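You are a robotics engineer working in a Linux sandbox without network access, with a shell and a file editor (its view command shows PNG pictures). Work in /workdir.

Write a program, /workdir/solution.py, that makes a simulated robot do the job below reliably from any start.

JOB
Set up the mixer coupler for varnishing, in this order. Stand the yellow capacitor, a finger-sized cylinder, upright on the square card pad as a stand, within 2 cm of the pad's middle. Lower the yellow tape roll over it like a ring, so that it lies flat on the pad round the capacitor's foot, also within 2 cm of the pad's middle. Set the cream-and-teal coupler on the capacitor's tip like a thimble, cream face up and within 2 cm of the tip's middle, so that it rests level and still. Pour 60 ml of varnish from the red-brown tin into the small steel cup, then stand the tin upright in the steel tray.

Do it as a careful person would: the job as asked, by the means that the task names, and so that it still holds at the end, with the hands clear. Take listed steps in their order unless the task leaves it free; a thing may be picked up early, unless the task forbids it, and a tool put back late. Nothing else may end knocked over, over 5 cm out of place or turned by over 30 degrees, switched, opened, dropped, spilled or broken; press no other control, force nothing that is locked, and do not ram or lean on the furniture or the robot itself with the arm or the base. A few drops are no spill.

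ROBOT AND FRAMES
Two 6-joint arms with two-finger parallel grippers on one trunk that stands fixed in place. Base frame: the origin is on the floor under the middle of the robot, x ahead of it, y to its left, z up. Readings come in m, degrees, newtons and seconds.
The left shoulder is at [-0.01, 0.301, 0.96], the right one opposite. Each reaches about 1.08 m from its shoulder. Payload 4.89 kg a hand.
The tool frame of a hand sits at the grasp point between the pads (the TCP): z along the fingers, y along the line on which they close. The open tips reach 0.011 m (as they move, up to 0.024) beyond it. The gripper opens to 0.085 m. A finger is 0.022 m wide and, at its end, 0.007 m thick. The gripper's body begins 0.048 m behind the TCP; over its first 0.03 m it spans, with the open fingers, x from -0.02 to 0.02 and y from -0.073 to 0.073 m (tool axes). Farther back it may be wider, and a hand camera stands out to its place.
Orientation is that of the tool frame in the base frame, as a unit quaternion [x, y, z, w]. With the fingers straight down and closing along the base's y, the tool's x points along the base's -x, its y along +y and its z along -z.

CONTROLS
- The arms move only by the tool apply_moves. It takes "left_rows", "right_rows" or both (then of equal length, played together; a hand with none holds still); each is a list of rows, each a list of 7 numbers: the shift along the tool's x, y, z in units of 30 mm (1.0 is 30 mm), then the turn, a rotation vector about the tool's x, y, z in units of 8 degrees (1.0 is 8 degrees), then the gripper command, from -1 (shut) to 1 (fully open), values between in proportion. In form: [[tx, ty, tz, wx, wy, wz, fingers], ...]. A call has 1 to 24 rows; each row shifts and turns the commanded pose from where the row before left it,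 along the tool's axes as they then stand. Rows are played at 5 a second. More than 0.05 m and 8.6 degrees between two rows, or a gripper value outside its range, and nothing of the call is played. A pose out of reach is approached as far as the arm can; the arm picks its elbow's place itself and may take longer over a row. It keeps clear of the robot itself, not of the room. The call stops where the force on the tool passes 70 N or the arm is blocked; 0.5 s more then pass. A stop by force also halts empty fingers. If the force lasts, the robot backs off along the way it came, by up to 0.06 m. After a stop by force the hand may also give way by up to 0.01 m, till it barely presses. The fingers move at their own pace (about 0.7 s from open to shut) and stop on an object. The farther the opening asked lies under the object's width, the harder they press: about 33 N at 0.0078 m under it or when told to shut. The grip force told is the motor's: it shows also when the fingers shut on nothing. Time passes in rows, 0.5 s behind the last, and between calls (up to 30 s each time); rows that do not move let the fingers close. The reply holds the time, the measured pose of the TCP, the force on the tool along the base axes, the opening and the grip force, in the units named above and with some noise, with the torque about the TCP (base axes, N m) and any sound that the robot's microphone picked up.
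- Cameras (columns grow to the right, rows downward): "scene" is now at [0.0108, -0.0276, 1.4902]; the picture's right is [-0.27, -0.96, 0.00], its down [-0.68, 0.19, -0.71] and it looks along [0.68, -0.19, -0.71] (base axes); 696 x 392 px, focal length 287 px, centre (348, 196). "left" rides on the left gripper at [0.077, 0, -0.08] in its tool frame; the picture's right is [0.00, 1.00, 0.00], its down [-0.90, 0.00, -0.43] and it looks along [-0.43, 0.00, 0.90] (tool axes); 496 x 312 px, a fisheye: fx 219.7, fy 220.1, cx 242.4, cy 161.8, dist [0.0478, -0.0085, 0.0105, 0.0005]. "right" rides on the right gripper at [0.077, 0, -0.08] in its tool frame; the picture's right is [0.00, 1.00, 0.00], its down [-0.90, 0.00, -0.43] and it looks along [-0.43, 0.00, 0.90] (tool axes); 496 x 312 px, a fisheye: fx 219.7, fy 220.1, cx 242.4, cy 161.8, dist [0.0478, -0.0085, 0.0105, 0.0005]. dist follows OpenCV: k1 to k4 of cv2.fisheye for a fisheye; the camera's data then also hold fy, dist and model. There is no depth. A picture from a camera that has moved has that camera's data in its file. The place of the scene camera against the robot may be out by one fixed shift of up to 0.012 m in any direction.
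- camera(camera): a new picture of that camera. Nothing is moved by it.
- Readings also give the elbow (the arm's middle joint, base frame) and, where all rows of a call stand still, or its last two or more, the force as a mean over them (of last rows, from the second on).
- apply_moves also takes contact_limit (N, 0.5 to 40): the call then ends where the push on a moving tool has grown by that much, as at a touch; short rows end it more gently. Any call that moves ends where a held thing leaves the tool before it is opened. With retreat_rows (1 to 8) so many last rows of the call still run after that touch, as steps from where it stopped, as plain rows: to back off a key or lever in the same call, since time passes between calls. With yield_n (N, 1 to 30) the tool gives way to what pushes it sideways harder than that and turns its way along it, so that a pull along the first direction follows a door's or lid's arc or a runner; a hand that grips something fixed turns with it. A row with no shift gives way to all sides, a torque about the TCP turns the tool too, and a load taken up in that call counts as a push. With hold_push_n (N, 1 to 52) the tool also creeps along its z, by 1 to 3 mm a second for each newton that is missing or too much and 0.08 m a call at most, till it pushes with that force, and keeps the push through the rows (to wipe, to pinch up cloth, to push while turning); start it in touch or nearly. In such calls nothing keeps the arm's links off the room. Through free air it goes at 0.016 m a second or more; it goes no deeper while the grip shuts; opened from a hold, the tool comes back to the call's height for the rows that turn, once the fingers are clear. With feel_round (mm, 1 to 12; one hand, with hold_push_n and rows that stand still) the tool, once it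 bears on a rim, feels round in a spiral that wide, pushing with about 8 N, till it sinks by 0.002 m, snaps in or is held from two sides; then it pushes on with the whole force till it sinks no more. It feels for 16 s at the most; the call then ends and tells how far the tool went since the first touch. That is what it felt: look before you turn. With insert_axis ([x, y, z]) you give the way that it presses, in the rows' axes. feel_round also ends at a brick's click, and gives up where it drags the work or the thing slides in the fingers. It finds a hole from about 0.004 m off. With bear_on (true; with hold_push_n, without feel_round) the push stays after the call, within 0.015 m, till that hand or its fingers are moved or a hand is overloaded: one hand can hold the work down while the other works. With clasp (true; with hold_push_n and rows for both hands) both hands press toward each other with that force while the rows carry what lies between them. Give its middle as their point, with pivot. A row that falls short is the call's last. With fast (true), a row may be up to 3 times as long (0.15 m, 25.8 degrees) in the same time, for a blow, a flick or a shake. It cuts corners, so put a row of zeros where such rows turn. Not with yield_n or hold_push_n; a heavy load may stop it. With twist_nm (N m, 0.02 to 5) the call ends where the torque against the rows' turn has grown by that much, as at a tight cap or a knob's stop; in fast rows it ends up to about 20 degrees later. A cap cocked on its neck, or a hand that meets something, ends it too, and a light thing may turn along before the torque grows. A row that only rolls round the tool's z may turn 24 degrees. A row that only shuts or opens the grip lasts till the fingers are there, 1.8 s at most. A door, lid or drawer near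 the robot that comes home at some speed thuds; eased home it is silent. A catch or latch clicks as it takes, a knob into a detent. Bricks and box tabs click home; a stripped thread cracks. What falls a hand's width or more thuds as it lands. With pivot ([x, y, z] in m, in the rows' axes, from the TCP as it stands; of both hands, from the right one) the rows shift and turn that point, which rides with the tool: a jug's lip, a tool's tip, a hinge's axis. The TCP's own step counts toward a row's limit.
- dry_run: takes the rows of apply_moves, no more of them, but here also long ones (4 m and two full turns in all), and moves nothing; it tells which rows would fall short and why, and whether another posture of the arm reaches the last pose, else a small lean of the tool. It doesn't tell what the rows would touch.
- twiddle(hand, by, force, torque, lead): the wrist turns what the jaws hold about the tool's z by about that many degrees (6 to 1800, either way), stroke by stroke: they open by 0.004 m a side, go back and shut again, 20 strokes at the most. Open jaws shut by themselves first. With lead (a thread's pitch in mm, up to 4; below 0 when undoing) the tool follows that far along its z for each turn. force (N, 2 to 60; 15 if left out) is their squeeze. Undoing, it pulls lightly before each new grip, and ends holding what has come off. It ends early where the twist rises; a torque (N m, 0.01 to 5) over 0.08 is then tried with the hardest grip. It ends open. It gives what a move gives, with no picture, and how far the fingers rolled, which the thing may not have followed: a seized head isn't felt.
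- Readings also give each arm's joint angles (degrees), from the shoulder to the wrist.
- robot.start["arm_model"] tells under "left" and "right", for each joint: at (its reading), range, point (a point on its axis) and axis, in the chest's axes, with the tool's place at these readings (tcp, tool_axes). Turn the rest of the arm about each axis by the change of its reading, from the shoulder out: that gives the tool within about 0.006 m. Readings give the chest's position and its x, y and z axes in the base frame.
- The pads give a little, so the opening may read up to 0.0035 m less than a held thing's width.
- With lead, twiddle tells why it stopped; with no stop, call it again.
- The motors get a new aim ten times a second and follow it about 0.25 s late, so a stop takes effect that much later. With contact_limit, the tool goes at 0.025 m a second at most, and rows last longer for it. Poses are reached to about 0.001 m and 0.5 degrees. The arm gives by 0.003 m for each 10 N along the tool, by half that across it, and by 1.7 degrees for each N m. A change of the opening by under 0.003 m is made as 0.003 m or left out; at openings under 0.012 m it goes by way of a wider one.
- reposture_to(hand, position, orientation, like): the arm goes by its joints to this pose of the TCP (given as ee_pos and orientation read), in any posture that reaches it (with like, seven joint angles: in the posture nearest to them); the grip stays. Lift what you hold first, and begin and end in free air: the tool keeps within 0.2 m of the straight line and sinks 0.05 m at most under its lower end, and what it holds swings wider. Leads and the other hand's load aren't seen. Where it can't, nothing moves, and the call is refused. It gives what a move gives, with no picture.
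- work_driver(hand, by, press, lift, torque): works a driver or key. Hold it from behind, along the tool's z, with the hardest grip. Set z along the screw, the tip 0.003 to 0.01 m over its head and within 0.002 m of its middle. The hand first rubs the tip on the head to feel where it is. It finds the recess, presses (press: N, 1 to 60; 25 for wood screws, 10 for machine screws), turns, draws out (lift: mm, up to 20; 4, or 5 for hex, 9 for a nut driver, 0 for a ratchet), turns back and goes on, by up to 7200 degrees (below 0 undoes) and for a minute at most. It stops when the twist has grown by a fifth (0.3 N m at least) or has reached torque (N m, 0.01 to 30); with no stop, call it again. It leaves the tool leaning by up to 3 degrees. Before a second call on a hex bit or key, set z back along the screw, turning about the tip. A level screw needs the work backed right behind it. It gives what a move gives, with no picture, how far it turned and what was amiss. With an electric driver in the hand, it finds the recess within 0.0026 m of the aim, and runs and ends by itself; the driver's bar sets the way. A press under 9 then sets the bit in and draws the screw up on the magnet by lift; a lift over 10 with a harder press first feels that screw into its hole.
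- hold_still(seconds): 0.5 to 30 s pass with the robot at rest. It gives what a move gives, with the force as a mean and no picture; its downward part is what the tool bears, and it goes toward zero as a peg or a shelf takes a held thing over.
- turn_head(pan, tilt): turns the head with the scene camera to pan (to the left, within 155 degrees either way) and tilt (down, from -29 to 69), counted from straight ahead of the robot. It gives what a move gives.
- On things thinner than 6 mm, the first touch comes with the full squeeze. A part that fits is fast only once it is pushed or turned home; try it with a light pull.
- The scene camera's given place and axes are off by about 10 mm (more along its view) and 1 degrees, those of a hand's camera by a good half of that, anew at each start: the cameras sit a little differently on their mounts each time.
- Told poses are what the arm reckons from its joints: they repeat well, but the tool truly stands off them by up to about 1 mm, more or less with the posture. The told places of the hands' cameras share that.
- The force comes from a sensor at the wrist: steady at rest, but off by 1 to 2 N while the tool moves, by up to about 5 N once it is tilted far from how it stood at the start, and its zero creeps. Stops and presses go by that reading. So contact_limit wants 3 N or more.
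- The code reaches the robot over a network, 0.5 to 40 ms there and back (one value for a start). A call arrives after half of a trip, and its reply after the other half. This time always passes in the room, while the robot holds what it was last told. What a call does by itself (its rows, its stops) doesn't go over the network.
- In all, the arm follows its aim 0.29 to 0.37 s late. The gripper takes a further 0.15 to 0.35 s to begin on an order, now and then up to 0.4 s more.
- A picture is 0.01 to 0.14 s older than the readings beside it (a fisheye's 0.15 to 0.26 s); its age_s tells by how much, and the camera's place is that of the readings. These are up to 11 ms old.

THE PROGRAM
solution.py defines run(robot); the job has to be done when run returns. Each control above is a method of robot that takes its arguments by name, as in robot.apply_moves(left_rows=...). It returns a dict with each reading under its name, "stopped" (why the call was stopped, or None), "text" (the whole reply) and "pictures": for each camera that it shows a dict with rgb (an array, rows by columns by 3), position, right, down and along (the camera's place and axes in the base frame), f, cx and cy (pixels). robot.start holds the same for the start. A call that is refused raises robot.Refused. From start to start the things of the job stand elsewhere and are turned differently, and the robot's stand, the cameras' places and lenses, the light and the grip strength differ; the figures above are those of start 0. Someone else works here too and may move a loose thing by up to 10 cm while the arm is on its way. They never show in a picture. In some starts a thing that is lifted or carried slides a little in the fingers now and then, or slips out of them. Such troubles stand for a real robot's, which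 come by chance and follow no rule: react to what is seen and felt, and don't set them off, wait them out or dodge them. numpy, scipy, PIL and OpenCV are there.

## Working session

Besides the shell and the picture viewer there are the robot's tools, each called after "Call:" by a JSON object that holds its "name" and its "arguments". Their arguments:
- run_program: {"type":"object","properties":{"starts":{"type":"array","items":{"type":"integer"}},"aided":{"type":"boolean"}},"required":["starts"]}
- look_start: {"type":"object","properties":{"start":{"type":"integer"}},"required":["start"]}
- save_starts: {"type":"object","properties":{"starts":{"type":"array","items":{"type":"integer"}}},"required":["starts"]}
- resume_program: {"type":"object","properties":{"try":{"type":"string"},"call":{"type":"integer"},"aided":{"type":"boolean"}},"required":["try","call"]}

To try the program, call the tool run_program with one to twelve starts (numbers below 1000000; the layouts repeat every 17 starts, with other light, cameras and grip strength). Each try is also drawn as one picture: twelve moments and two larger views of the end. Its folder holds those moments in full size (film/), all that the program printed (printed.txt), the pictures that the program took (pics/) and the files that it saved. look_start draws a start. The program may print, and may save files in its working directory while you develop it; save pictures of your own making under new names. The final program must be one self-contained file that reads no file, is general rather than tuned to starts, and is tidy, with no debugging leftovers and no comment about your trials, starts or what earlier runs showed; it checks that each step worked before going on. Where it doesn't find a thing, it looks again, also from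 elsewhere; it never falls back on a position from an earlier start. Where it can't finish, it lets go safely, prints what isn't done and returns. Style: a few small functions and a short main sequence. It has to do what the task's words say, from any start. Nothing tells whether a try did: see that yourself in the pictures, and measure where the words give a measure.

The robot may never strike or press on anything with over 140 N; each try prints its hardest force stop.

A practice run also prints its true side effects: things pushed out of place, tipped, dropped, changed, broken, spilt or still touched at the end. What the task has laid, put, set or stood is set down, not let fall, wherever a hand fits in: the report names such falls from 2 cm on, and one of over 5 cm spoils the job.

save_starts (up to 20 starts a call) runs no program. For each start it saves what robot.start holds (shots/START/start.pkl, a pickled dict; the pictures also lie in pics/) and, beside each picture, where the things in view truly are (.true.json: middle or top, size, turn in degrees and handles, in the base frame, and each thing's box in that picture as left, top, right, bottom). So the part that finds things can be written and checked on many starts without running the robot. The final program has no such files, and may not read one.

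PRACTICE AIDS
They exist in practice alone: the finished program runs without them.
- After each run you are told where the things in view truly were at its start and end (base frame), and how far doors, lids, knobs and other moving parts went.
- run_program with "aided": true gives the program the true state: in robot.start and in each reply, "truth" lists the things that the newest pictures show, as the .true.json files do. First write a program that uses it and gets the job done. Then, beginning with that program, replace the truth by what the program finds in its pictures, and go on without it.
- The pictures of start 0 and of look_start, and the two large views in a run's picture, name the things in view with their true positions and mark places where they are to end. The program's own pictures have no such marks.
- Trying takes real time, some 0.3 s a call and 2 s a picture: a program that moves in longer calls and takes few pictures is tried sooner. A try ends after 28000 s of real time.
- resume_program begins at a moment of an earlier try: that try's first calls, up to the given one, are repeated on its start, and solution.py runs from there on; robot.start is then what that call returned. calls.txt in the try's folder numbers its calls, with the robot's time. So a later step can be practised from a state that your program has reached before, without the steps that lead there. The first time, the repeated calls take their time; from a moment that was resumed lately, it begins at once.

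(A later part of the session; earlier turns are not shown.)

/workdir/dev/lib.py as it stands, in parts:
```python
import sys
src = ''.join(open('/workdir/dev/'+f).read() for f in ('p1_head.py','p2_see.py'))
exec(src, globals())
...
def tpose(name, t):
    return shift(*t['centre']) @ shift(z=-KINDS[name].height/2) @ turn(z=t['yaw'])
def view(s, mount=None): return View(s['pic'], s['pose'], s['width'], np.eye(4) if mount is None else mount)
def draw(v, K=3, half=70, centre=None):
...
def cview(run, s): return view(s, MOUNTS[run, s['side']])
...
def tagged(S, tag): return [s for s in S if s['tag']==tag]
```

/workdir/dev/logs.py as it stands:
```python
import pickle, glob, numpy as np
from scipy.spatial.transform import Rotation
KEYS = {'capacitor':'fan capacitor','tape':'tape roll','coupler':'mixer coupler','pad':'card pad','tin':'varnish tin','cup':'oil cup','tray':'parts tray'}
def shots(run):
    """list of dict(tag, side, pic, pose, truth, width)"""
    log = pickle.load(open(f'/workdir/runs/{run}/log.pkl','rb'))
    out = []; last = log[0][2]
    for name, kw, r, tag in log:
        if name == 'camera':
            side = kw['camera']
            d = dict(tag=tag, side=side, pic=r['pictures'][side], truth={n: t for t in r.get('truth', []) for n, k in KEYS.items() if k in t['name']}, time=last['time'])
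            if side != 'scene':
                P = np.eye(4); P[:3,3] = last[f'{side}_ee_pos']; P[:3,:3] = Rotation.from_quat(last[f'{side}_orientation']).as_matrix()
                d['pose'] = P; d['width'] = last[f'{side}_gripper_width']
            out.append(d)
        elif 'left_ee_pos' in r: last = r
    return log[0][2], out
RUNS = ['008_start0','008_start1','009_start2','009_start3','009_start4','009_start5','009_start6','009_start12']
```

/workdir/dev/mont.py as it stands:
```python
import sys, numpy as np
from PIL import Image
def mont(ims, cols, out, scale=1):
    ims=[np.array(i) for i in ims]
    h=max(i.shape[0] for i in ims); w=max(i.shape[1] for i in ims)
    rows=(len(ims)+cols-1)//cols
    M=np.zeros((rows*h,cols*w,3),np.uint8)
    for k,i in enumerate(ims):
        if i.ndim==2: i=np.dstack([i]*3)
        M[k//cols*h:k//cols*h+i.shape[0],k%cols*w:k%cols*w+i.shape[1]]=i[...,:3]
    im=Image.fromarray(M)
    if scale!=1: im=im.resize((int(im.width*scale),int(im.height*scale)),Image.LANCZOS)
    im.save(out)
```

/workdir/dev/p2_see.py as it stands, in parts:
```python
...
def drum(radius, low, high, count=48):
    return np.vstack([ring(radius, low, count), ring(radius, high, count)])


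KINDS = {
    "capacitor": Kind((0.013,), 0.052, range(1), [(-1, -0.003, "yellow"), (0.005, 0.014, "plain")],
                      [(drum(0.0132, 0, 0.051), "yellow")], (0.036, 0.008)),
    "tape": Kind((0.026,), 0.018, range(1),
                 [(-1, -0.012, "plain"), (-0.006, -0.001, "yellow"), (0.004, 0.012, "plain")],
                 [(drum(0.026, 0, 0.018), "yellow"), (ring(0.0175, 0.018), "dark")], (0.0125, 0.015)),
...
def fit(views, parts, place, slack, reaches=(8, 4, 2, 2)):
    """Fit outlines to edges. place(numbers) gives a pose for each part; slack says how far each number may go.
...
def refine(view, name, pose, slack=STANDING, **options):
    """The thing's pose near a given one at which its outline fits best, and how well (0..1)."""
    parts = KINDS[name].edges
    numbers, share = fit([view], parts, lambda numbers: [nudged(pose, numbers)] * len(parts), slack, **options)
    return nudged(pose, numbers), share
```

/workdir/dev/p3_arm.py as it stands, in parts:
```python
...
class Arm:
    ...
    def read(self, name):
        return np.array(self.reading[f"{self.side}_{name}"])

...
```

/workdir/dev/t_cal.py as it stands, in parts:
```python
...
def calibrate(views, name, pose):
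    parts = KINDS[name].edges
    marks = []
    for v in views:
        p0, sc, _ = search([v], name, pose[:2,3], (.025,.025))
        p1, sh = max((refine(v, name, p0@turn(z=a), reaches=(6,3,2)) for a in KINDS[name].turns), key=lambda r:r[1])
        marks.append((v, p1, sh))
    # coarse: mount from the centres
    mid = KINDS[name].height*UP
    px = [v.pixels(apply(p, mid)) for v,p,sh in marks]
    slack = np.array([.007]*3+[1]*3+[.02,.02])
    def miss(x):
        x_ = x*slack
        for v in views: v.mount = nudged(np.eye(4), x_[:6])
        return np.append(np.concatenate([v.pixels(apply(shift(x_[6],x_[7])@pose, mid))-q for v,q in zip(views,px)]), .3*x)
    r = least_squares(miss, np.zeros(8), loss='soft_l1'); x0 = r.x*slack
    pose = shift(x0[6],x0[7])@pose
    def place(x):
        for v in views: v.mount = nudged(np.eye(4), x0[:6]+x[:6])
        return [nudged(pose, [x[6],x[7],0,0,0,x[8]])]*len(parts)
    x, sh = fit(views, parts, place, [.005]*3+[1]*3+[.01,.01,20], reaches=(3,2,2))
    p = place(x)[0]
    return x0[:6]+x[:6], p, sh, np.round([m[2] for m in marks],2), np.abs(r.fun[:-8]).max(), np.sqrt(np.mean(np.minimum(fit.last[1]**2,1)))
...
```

View /workdir/pics/m.png

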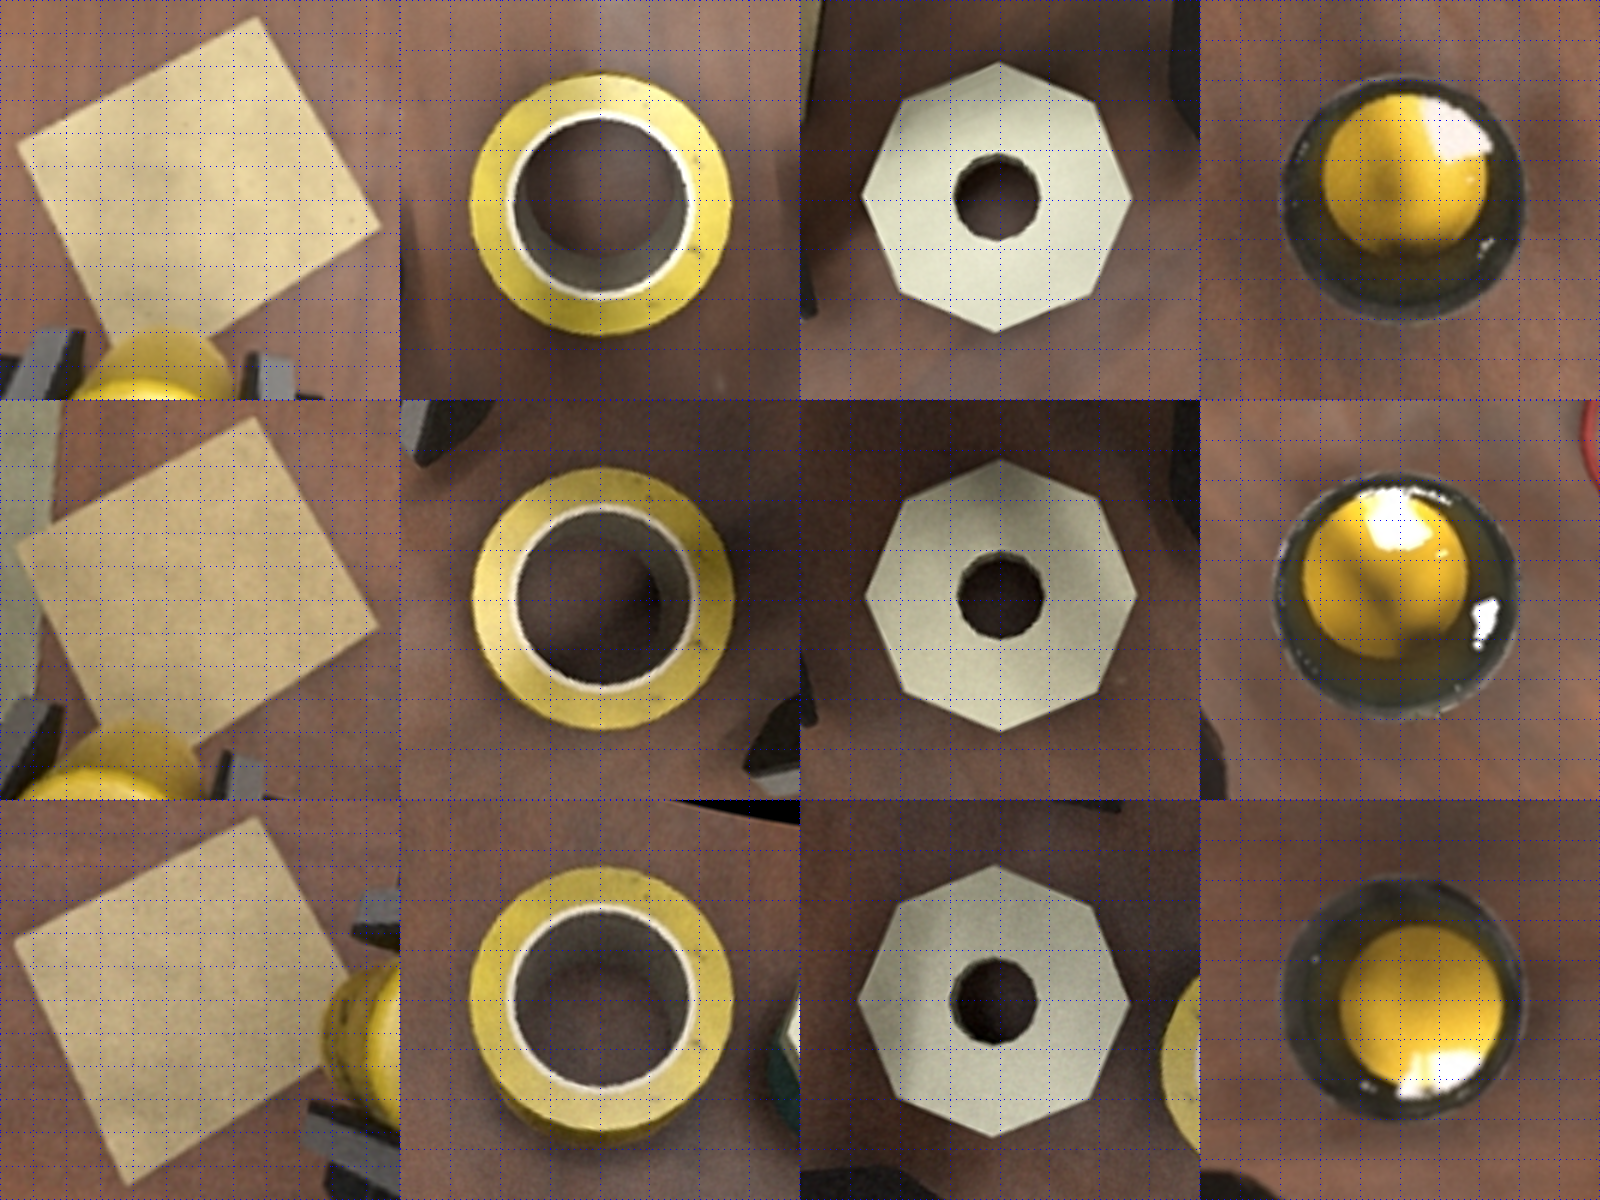

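```bash
cd /workdir/dev && cat > t_shape2.py <<'EOF'
from lib import *
ims=[]
for run in ['009_start3','009_start4']:
    st,S = shots(run)
    for tag,n,idx,K,half in [('calib capacitor','capacitor',(2,3,4),8,35),('around capacitor','capacitor',(0,),5,56),('calib tin','tin',(2,3,4),4,70),('behind tin','tin',(0,),2,140)]:
        for i in idx:
            s = tagged(S,tag)[i]; v = cview(run,s); p = tpose(n,s['truth'][n])
            q, sh = refine(v, n, p, reaches=(3,2,2)); ims.append(draw(v,K,half)); print(run, tag, i, np.round((q-p)[:3,3]*1000,1), round(sh,2), 'mean out px', round(-np.median(fit.last[1]),2))
mont(ims,4,'../pics/m.png',.8)
EOF
python t_shape2.py
```

```text
009_start3 calib capacitor 2 [ 0.1 -0.3  0. ] 0.98 mean out px 0.04
009_start3 calib capacitor 3 [ 0.2 -0.6 -0. ] 1.0 mean out px 0.01
009_start3 calib capacitor 4 [ 0.1 -0.5 -0. ] 1.0 mean out px -0.01
009_start3 around capacitor 0 [-0.2 -0.8  0.8] 1.0 mean out px 0.06
009_start3 calib tin 2 [ 0.4 -1.4  0.3] 1.0 mean out px 0.08
009_start3 calib tin 3 [ 1.2 -0.2  1. ] 1.0 mean out px 0.04
009_start3 calib tin 4 [-1.4 -1.6  1.3] 0.74 mean out px 0.17
009_start3 behind tin 0 [ 0.9 -1.1 -0. ] 1.0 mean out px 0.06
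009_start4 calib capacitor 2 [-0.6 -0.2 -0. ] 1.0 mean out px -0.01
009_start4 calib capacitor 3 [-0.5 -0.4 -0. ] 1.0 mean out px -0.01
009_start4 calib capacitor 4 [-0.6 -0.2 -0. ] 1.0 mean out px -0.02
009_start4 around capacitor 0 [-0.3 -0.4  0.8] 1.0 mean out px 0.03
009_start4 calib tin 2 [-0.4  0.3  1.1] 1.0 mean out px 0.05
009_start4 calib tin 3 [0.9 1.2 0. ] 1.0 mean out px -0.01
009_start4 calib tin 4 [-2.3 -0.4  0.1] 0.71 mean out px 0.51
009_start4 behind tin 0 [ 0.1  1.  -0. ] 0.99 mean out px 0.05
```

View /workdir/pics/m.png

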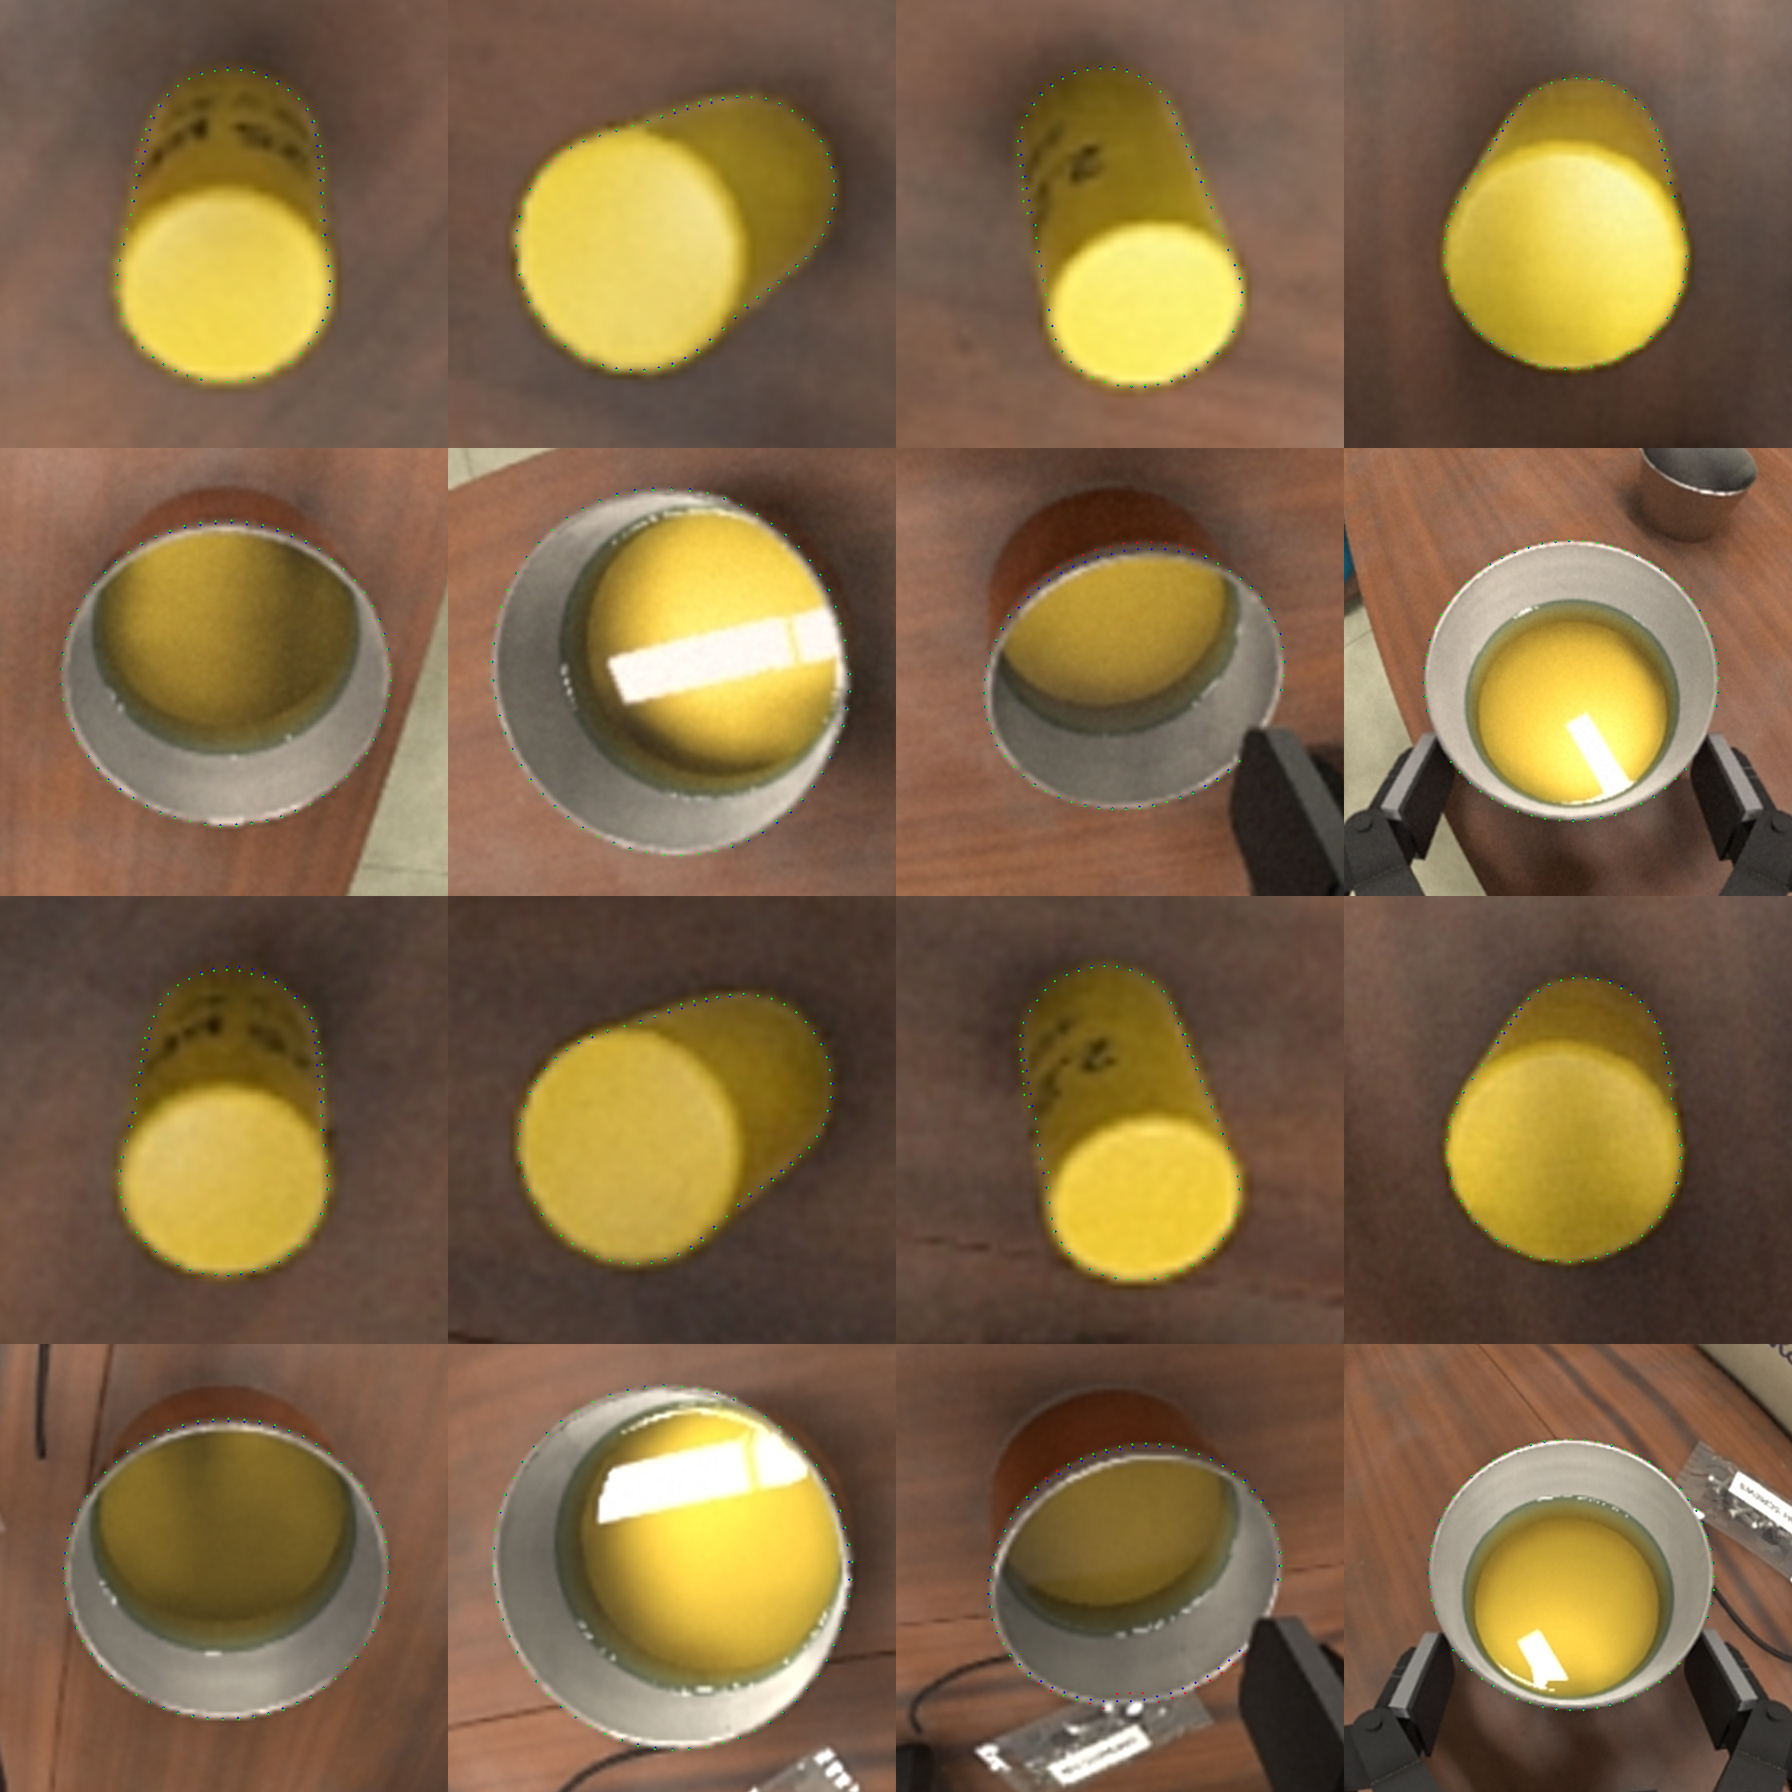

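```bash
cd /workdir/dev && cat > t_shape3.py <<'EOF'
from lib import *
from t_cal import calibrate
import t_cal, lib
for tone in ('grey','light'):
  for r, lo, hi in [(.042,.065,.065),(.042,.062,.065),(.0415,.062,.065),(.041,.062,.065),(.0415,.061,.065),(.041,.061,.065),(.0415,.063,.065)]:
    KINDS['tin'].edges = [(drum(r,lo,hi), tone)]
    out=[]
    for run in ['009_start3','009_start4','009_start6']:
        st,S = shots(run); C = tagged(S,'calib tin'); p = tpose('tin', C[0]['truth']['tin'])
        m, q, sh, shs, cm, rms = calibrate([view(s) for s in C], 'tin', p)
        out.append(f'{rms:.2f} z{m[2]*1000:5.1f} {np.round((q-p)[:2,3]*1000,1)}')
    print(tone, r, lo, hi, out)
EOF
python t_shape3.py
```

```text
grey 0.042 0.065 0.065 ['0.60 z  1.4 [ 0.3 -1.2]', '0.57 z -2.6 [-0.3  0.8]', '0.64 z  5.8 [-0.7  0.3]']
grey 0.042 0.062 0.065 ['0.54 z  1.2 [ 0.3 -1.2]', '0.54 z -2.3 [-0.3  0.7]', '0.61 z  5.6 [-0.8  0.4]']
grey 0.0415 0.062 0.065 ['0.61 z  3.1 [ 0.1 -1.3]', '0.60 z -0.0 [-0.5  0.6]', '0.67 z  7.4 [-0.8  0.3]']
grey 0.041 0.062 0.065 ['0.67 z  5.2 [ 0.  -1.3]', '0.66 z  2.3 [-0.6  0.6]', '0.71 z  9.5 [-0.9  0.3]']
grey 0.0415 0.061 0.065 ['0.60 z  3.0 [ 0.1 -1.2]', '0.59 z -0.1 [-0.5  0.6]', '0.66 z  7.4 [-0.8  0.3]']
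grey 0.041 0.061 0.065 ['0.67 z  5.1 [ 0.  -1.3]', '0.65 z  2.2 [-0.6  0.6]', '0.71 z  9.4 [-0.9  0.3]']
grey 0.0415 0.063 0.065 ['0.62 z  3.2 [ 0.1 -1.3]', '0.61 z  0.0 [-0.5  0.6]', '0.68 z  7.5 [-0.8  0.3]']
light 0.042 0.065 0.065 ['0.54 z  1.4 [ 0.5 -1.6]', '0.53 z -1.5 [-0.3  0.3]', '0.56 z  5.4 [-0.6 -0. ]']
light 0.042 0.062 0.065 ['0.46 z  1.0 [ 0.4 -1.5]', '0.46 z -2.0 [-0.4  0.4]', '0.53 z  5.0 [-0.7  0. ]']
light 0.0415 0.062 0.065 ['0.58 z  2.9 [ 0.4 -1.5]', '0.56 z -0.1 [-0.4  0.3]', '0.62 z  7.0 [-0.7  0. ]']
light 0.041 0.062 0.065 ['0.63 z  5.1 [ 0.2 -1.6]', '0.61 z  2.2 [-0.6  0.1]', '0.65 z  9.0 [-0.7 -0.1]']
light 0.0415 0.061 0.065 ['0.56 z  2.7 [ 0.4 -1.5]', '0.55 z -0.2 [-0.4  0.4]', '0.61 z  6.8 [-0.7  0. ]']
light 0.041 0.061 0.065 ['0.62 z  5.0 [ 0.2 -1.6]', '0.60 z  2.1 [-0.6  0.1]', '0.65 z  8.9 [-0.7 -0.1]']
light 0.0415 0.063 0.065 ['0.59 z  3.0 [ 0.4 -1.6]', '0.58 z  0.2 [-0.5  0.3]', '0.62 z  7.1 [-0.7 -0. ]']
```

```bash
cd /workdir/dev && sed -i "s/for r, lo, hi in .*/for r, lo, hi in [(.0423,.062,.065),(.0426,.062,.065),(.043,.062,.065),(.0426,.061,.065),(.0426,.063,.065)]:/" t_shape3.py && python t_shape3.py
cat > t_shape4.py <<'EOF'
from lib import *
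ims=[]
for run,tag in [('009_start3','gripped tin'),('009_start3','pour42 tin'),('009_start3','pour63 tin'),('009_start4','back45 tin')]:
    st,S = shots(run); s = tagged(S,tag)[0]
    ims.append(cv2.resize(s['pic']['rgb'][82:312,122:362], None, fx=3.5, fy=3.5, interpolation=cv2.INTER_CUBIC))
mont(ims,2,'../pics/m.png')
EOF
python t_shape4.py
```

```text
grey 0.0423 0.062 0.065 ['0.44 z  0.2 [ 0.3 -1.1]', '0.44 z -3.5 [-0.3  0.7]', '0.56 z  4.4 [-0.7  0.4]']
grey 0.0426 0.062 0.065 ['0.38 z -0.8 [ 0.3 -1.1]', '0.38 z -4.6 [-0.4  0.6]', '0.52 z  3.3 [-0.8  0.4]']
grey 0.043 0.062 0.065 ['0.38 z -1.3 [ 0.2 -1.1]', '0.36 z -5.5 [-0.4  0.6]', '0.51 z  2.4 [-0.9  0.4]']
grey 0.0426 0.061 0.065 ['0.37 z -0.9 [ 0.3 -1.1]', '0.35 z -4.6 [-0.4  0.7]', '0.51 z  3.2 [-0.8  0.4]']
grey 0.0426 0.063 0.065 ['0.40 z -0.7 [ 0.3 -1.2]', '0.41 z -4.5 [-0.4  0.6]', '0.53 z  3.4 [-0.7  0.4]']
light 0.0423 0.062 0.065 ['0.42 z  0.1 [ 0.4 -1.5]', '0.44 z -3.0 [-0.4  0.3]', '0.50 z  4.0 [-0.8 -0. ]']
light 0.0426 0.062 0.065 ['0.42 z -0.0 [ 0.4 -1.5]', '0.44 z -2.9 [-0.4  0.3]', '0.49 z  3.8 [-0.8 -0. ]']
light 0.043 0.062 0.065 ['0.42 z  0.1 [ 0.4 -1.5]', '0.44 z -2.9 [-0.4  0.3]', '0.49 z  3.8 [-0.8 -0. ]']
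light 0.0426 0.061 0.065 ['0.42 z  0.2 [ 0.4 -1.5]', '0.44 z -2.6 [-0.3  0.4]', '0.49 z  4.1 [-0.7  0. ]']
light 0.0426 0.063 0.065 ['0.43 z -0.3 [ 0.4 -1.6]', '0.44 z -3.3 [-0.4  0.3]', '0.50 z  3.5 [-0.8 -0. ]']
```

View /workdir/pics/m.png

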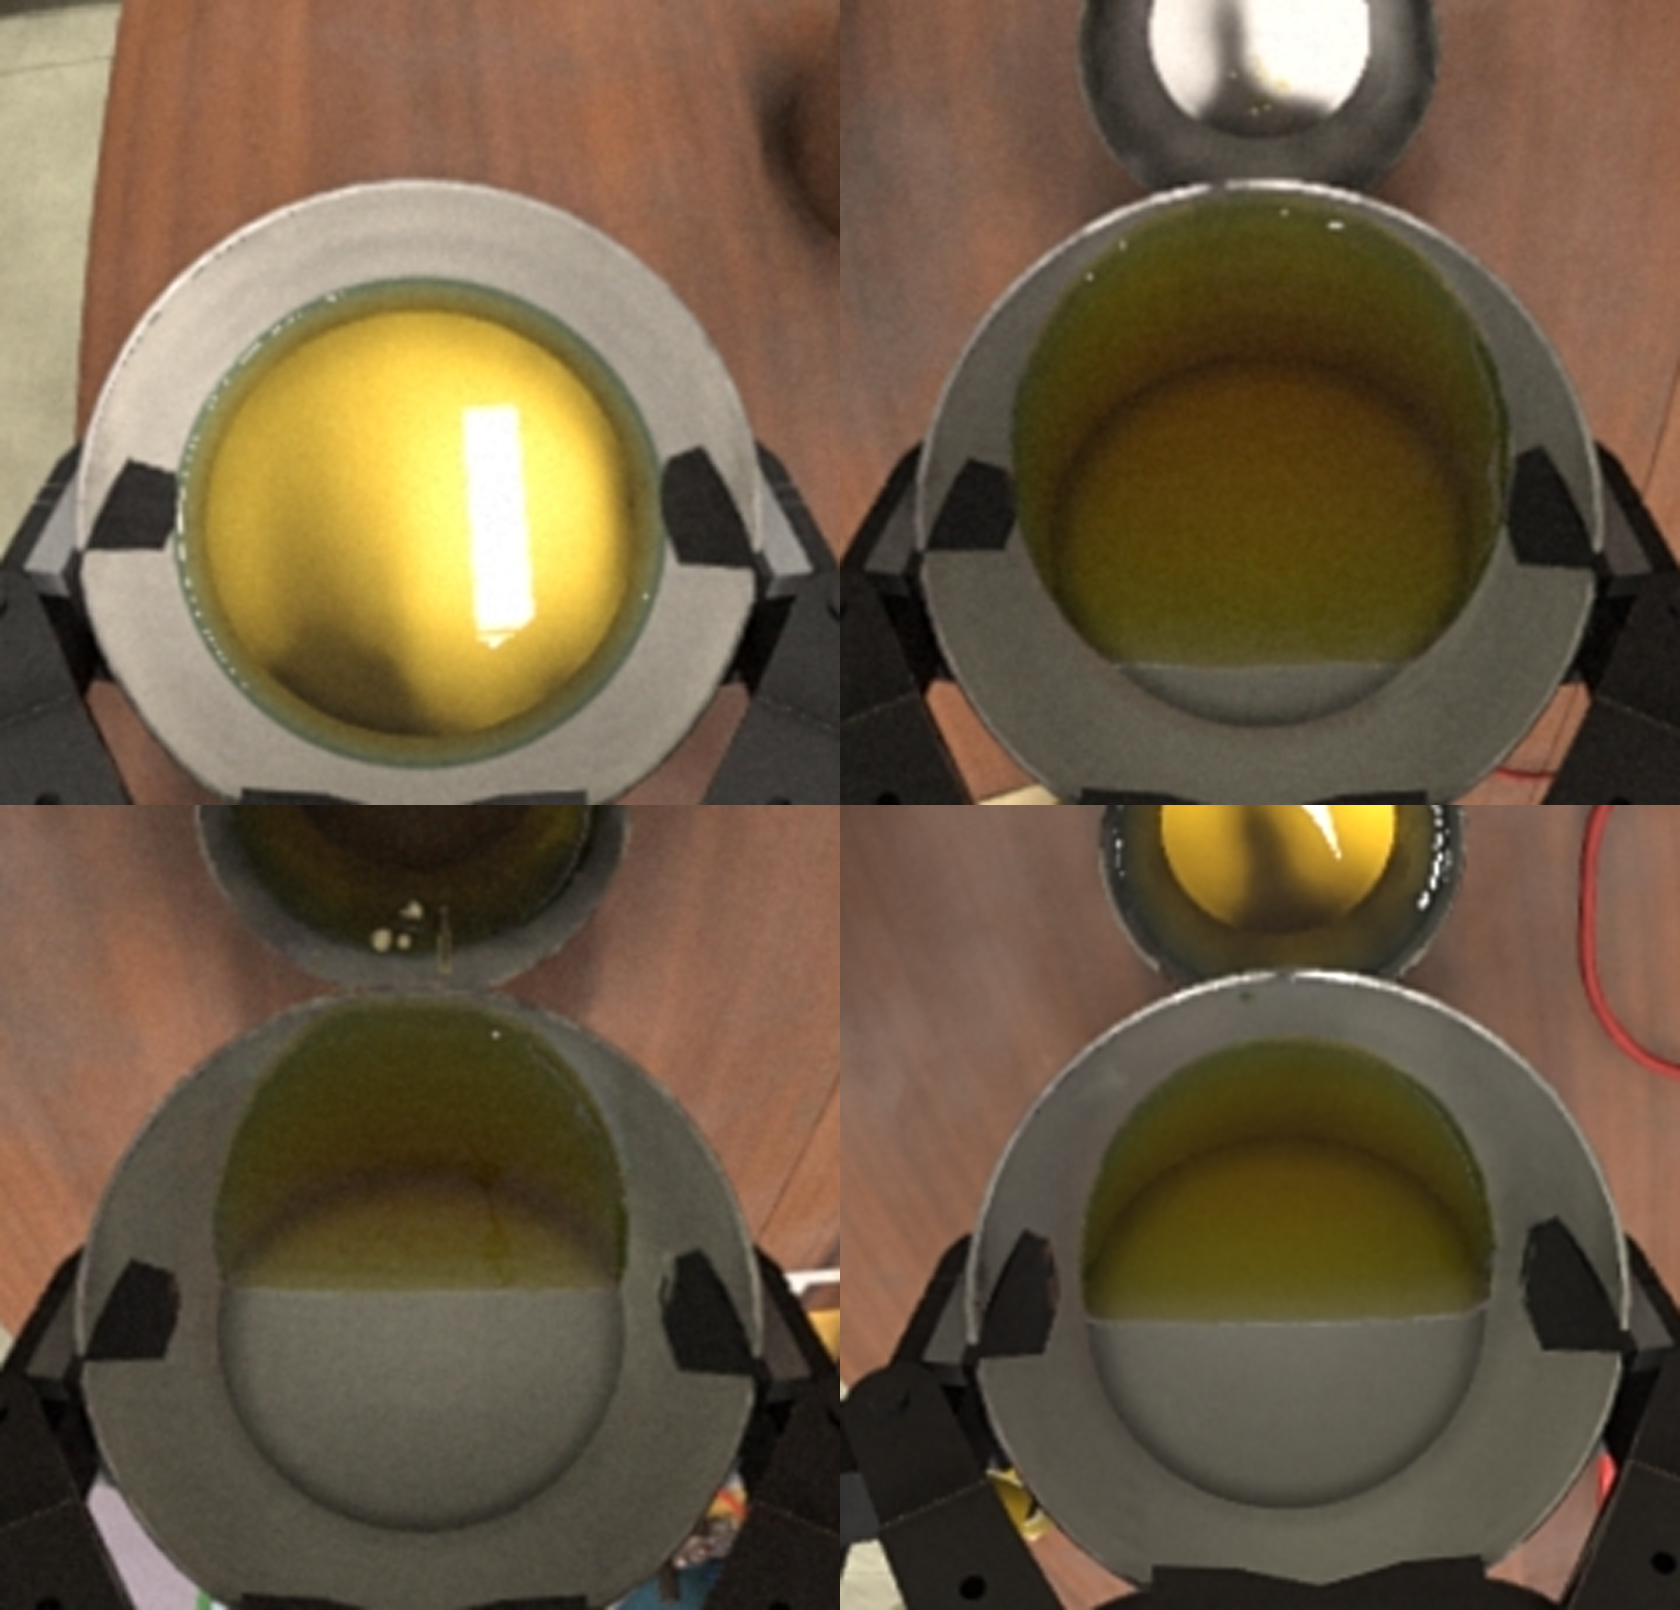

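```bash
cd /workdir/dev && cat > t_shape3.py <<'EOF'
from lib import *
from t_cal import calibrate
for tone in ('grey','light'):
  for r, lo, hi in [(.042,.061,.065),(.0425,.061,.065),(.043,.061,.065),(.0435,.061,.065)]:
    KINDS['tin'].edges = [(drum(r,lo,hi), tone)]
    for run in ['009_start3']:
        st,S = shots(run); C = tagged(S,'calib tin'); p = tpose('tin', C[0]['truth']['tin'])
        m, q, sh, shs, cm, rms = calibrate([view(s) for s in C], 'tin', p)
        marks, miss, trust = fit.last; k = np.cumsum([0]+[len(x[2]) for x in marks])
        print(tone, r, round(rms,2), np.round(m[:3]*1000,1), np.round(m[3:],2), [round(float(-np.median(miss[a:b])),2) for a,b in zip(k,k[1:])])
EOF
python t_shape3.py
```

```text
grey 0.042 0.52 [1.9 1.1 1.1] [-0.11 -0.31  0.15] [0.36, 0.3, 0.08, 0.41, 0.24, -0.24, 0.12]
grey 0.0425 0.38 [ 2.   0.4 -0.6] [-0.33 -0.35  0.17] [0.19, 0.16, 0.01, 0.09, 0.25, -0.31, 0.01]
grey 0.043 0.37 [ 2.2  0.3 -1.2] [-0.38 -0.39  0.17] [0.09, 0.07, -0.04, 0.04, 0.33, -0.35, -0.03]
grey 0.0435 0.37 [ 2.3  0.3 -1.1] [-0.38 -0.41  0.18] [0.08, 0.1, -0.02, 0.08, 0.31, -0.36, -0.04]
light 0.042 0.44 [ 1.8 -0.6  0.9] [-0.47 -0.22 -0.1 ] [0.24, 0.14, 0.07, 0.07, 0.19, -0.07, -0.05]
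light 0.0425 0.42 [ 2.  -0.9  0.2] [-0.56 -0.27 -0.09] [0.17, 0.07, 0.02, 0.04, 0.11, -0.1, -0.16]
light 0.043 0.42 [ 2.  -0.8  0.3] [-0.54 -0.29 -0.07] [0.17, 0.05, 0.0, 0.02, 0.12, -0.14, -0.18]
light 0.0435 0.4 [ 2.  -0.8  0.4] [-0.54 -0.28 -0.07] [0.16, 0.05, -0.01, 0.02, 0.12, -0.15, -0.18]
```

```bash
cd /workdir/dev && python - <<'EOF'
s = open('p2_see.py').read()
s = s.replace("    parts = KINDS[name].edges\n    numbers, share","    parts = KINDS[name].edges\n    slack = [*slack[:5], slack[5] * (len(KINDS[name].turns) > 1)]\n    numbers, share")
open('p2_see.py','w').write(s)
s = open('t_cal.py').read()
s = s.replace("[.01,.01,20]","[.01,.01,20*(len(KINDS[name].turns)>1)]")
open('t_cal.py','w').write(s)
EOF
cat > t_shape3.py <<'EOF'
from lib import *
from t_cal import calibrate
def test(name, runs, label):
    out=[]
    for run in runs:
        st,S = shots(run); C = tagged(S,'calib '+name); p = tpose(name, C[0]['truth'][name])
        m, q, sh, shs, cm, rms = calibrate([view(s) for s in C], name, p)
        out.append(f'{rms:.2f} z{m[2]*1000:5.1f} {np.round((q-p)[:2,3]*1000,1)}')
    print(label, out)
for tone in ('grey','light'):
  for r, lo, hi in [(.042,.061,.065),(.0425,.061,.065),(.043,.061,.065),(.0425,.060,.065),(.0425,.062,.065)]:
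    KINDS['tin'].edges = [(drum(r,lo,hi), tone)]; test('tin', ['009_start3','009_start4','009_start6'], (tone,r,lo))
for r, lo, hi in [(.0128,0,.051),(.013,0,.051),(.0132,0,.051),(.013,.001,.051),(.013,0,.052),(.013,0.001,.052),(.013,0.001,.05),(.0128,0.001,.052)]:
    KINDS['capacitor'].edges = [(drum(r,lo,hi), 'yellow')]; test('capacitor', ['009_start3','009_start4','009_start6'], (r,lo,hi))
EOF
python t_shape3.py
```

```text
('grey', 0.042, 0.061) ['0.52 z  1.1 [ 0.3 -1.1]', '0.51 z -2.4 [-0.3  0.7]', '0.60 z  5.5 [-0.8  0.4]']
('grey', 0.0425, 0.061) ['0.38 z -0.6 [ 0.3 -1.1]', '0.37 z -4.3 [-0.4  0.7]', '0.52 z  3.6 [-0.7  0.4]']
('grey', 0.043, 0.061) ['0.40 z -2.2 [ 0.2 -1.1]', '0.35 z -6.0 [-0.4  0.7]', '0.52 z  1.8 [-0.9  0.4]']
('grey', 0.0425, 0.06) ['0.36 z -0.6 [ 0.3 -1.1]', '0.32 z -4.3 [-0.4  0.7]', '0.51 z  3.5 [-0.8  0.4]']
('grey', 0.0425, 0.062) ['0.40 z -0.5 [ 0.3 -1.1]', '0.40 z -4.2 [-0.4  0.7]', '0.53 z  3.7 [-0.7  0.4]']
('light', 0.042, 0.061) ['0.44 z  0.9 [ 0.4 -1.5]', '0.45 z -2.1 [-0.3  0.4]', '0.51 z  4.9 [-0.7  0. ]']
('light', 0.0425, 0.061) ['0.43 z -0.6 [ 0.4 -1.5]', '0.48 z -3.9 [-0.4  0.4]', '0.51 z  3.2 [-0.7  0. ]']
('light', 0.043, 0.061) ['0.53 z -2.5 [ 0.3 -1.5]', '0.55 z -5.9 [-0.4  0.4]', '0.56 z  1.3 [-0.7  0. ]']
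('light', 0.0425, 0.06) ['0.45 z -0.8 [ 0.4 -1.5]', '0.50 z -4.0 [-0.4  0.4]', '0.53 z  3.1 [-0.7  0. ]']
('light', 0.0425, 0.062) ['0.43 z -0.5 [ 0.4 -1.5]', '0.46 z -3.8 [-0.4  0.4]', '0.50 z  3.3 [-0.8 -0. ]']
(0.0128, 0, 0.051) ['0.52 z  5.6 [ 0.1 -0.5]', '0.48 z  2.2 [-0.6 -0.2]', '0.57 z  8.8 [0.2 0.3]']
(0.013, 0, 0.051) ['0.41 z  5.0 [ 0.2 -0.5]', '0.41 z  1.6 [-0.6 -0.2]', '0.48 z  8.1 [0.1 0.4]']
(0.0132, 0, 0.051) ['0.35 z  4.4 [ 0.2 -0.5]', '0.39 z  1.1 [-0.6 -0.2]', '0.42 z  7.6 [0.1 0.3]']
(0.013, 0.001, 0.051) ['0.42 z  5.0 [ 0.2 -0.5]', '0.42 z  1.7 [-0.6 -0.2]', '0.50 z  8.2 [0.1 0.4]']
(0.013, 0, 0.052) ['0.41 z  4.0 [ 0.2 -0.5]', '0.42 z  0.8 [-0.5 -0.2]', '0.47 z  7.2 [0.1 0.4]']
(0.013, 0.001, 0.052) ['0.41 z  4.1 [ 0.2 -0.5]', '0.41 z  0.7 [-0.6 -0.2]', '0.48 z  7.2 [0.1 0.4]']
(0.013, 0.001, 0.05) ['0.44 z  5.9 [ 0.2 -0.5]', '0.44 z  2.6 [-0.6 -0.2]', '0.52 z  9.1 [0.2 0.4]']
(0.0128, 0.001, 0.052) ['0.52 z  4.7 [ 0.1 -0.5]', '0.48 z  1.3 [-0.6 -0.2]', '0.57 z  7.9 [0.2 0.3]']
```

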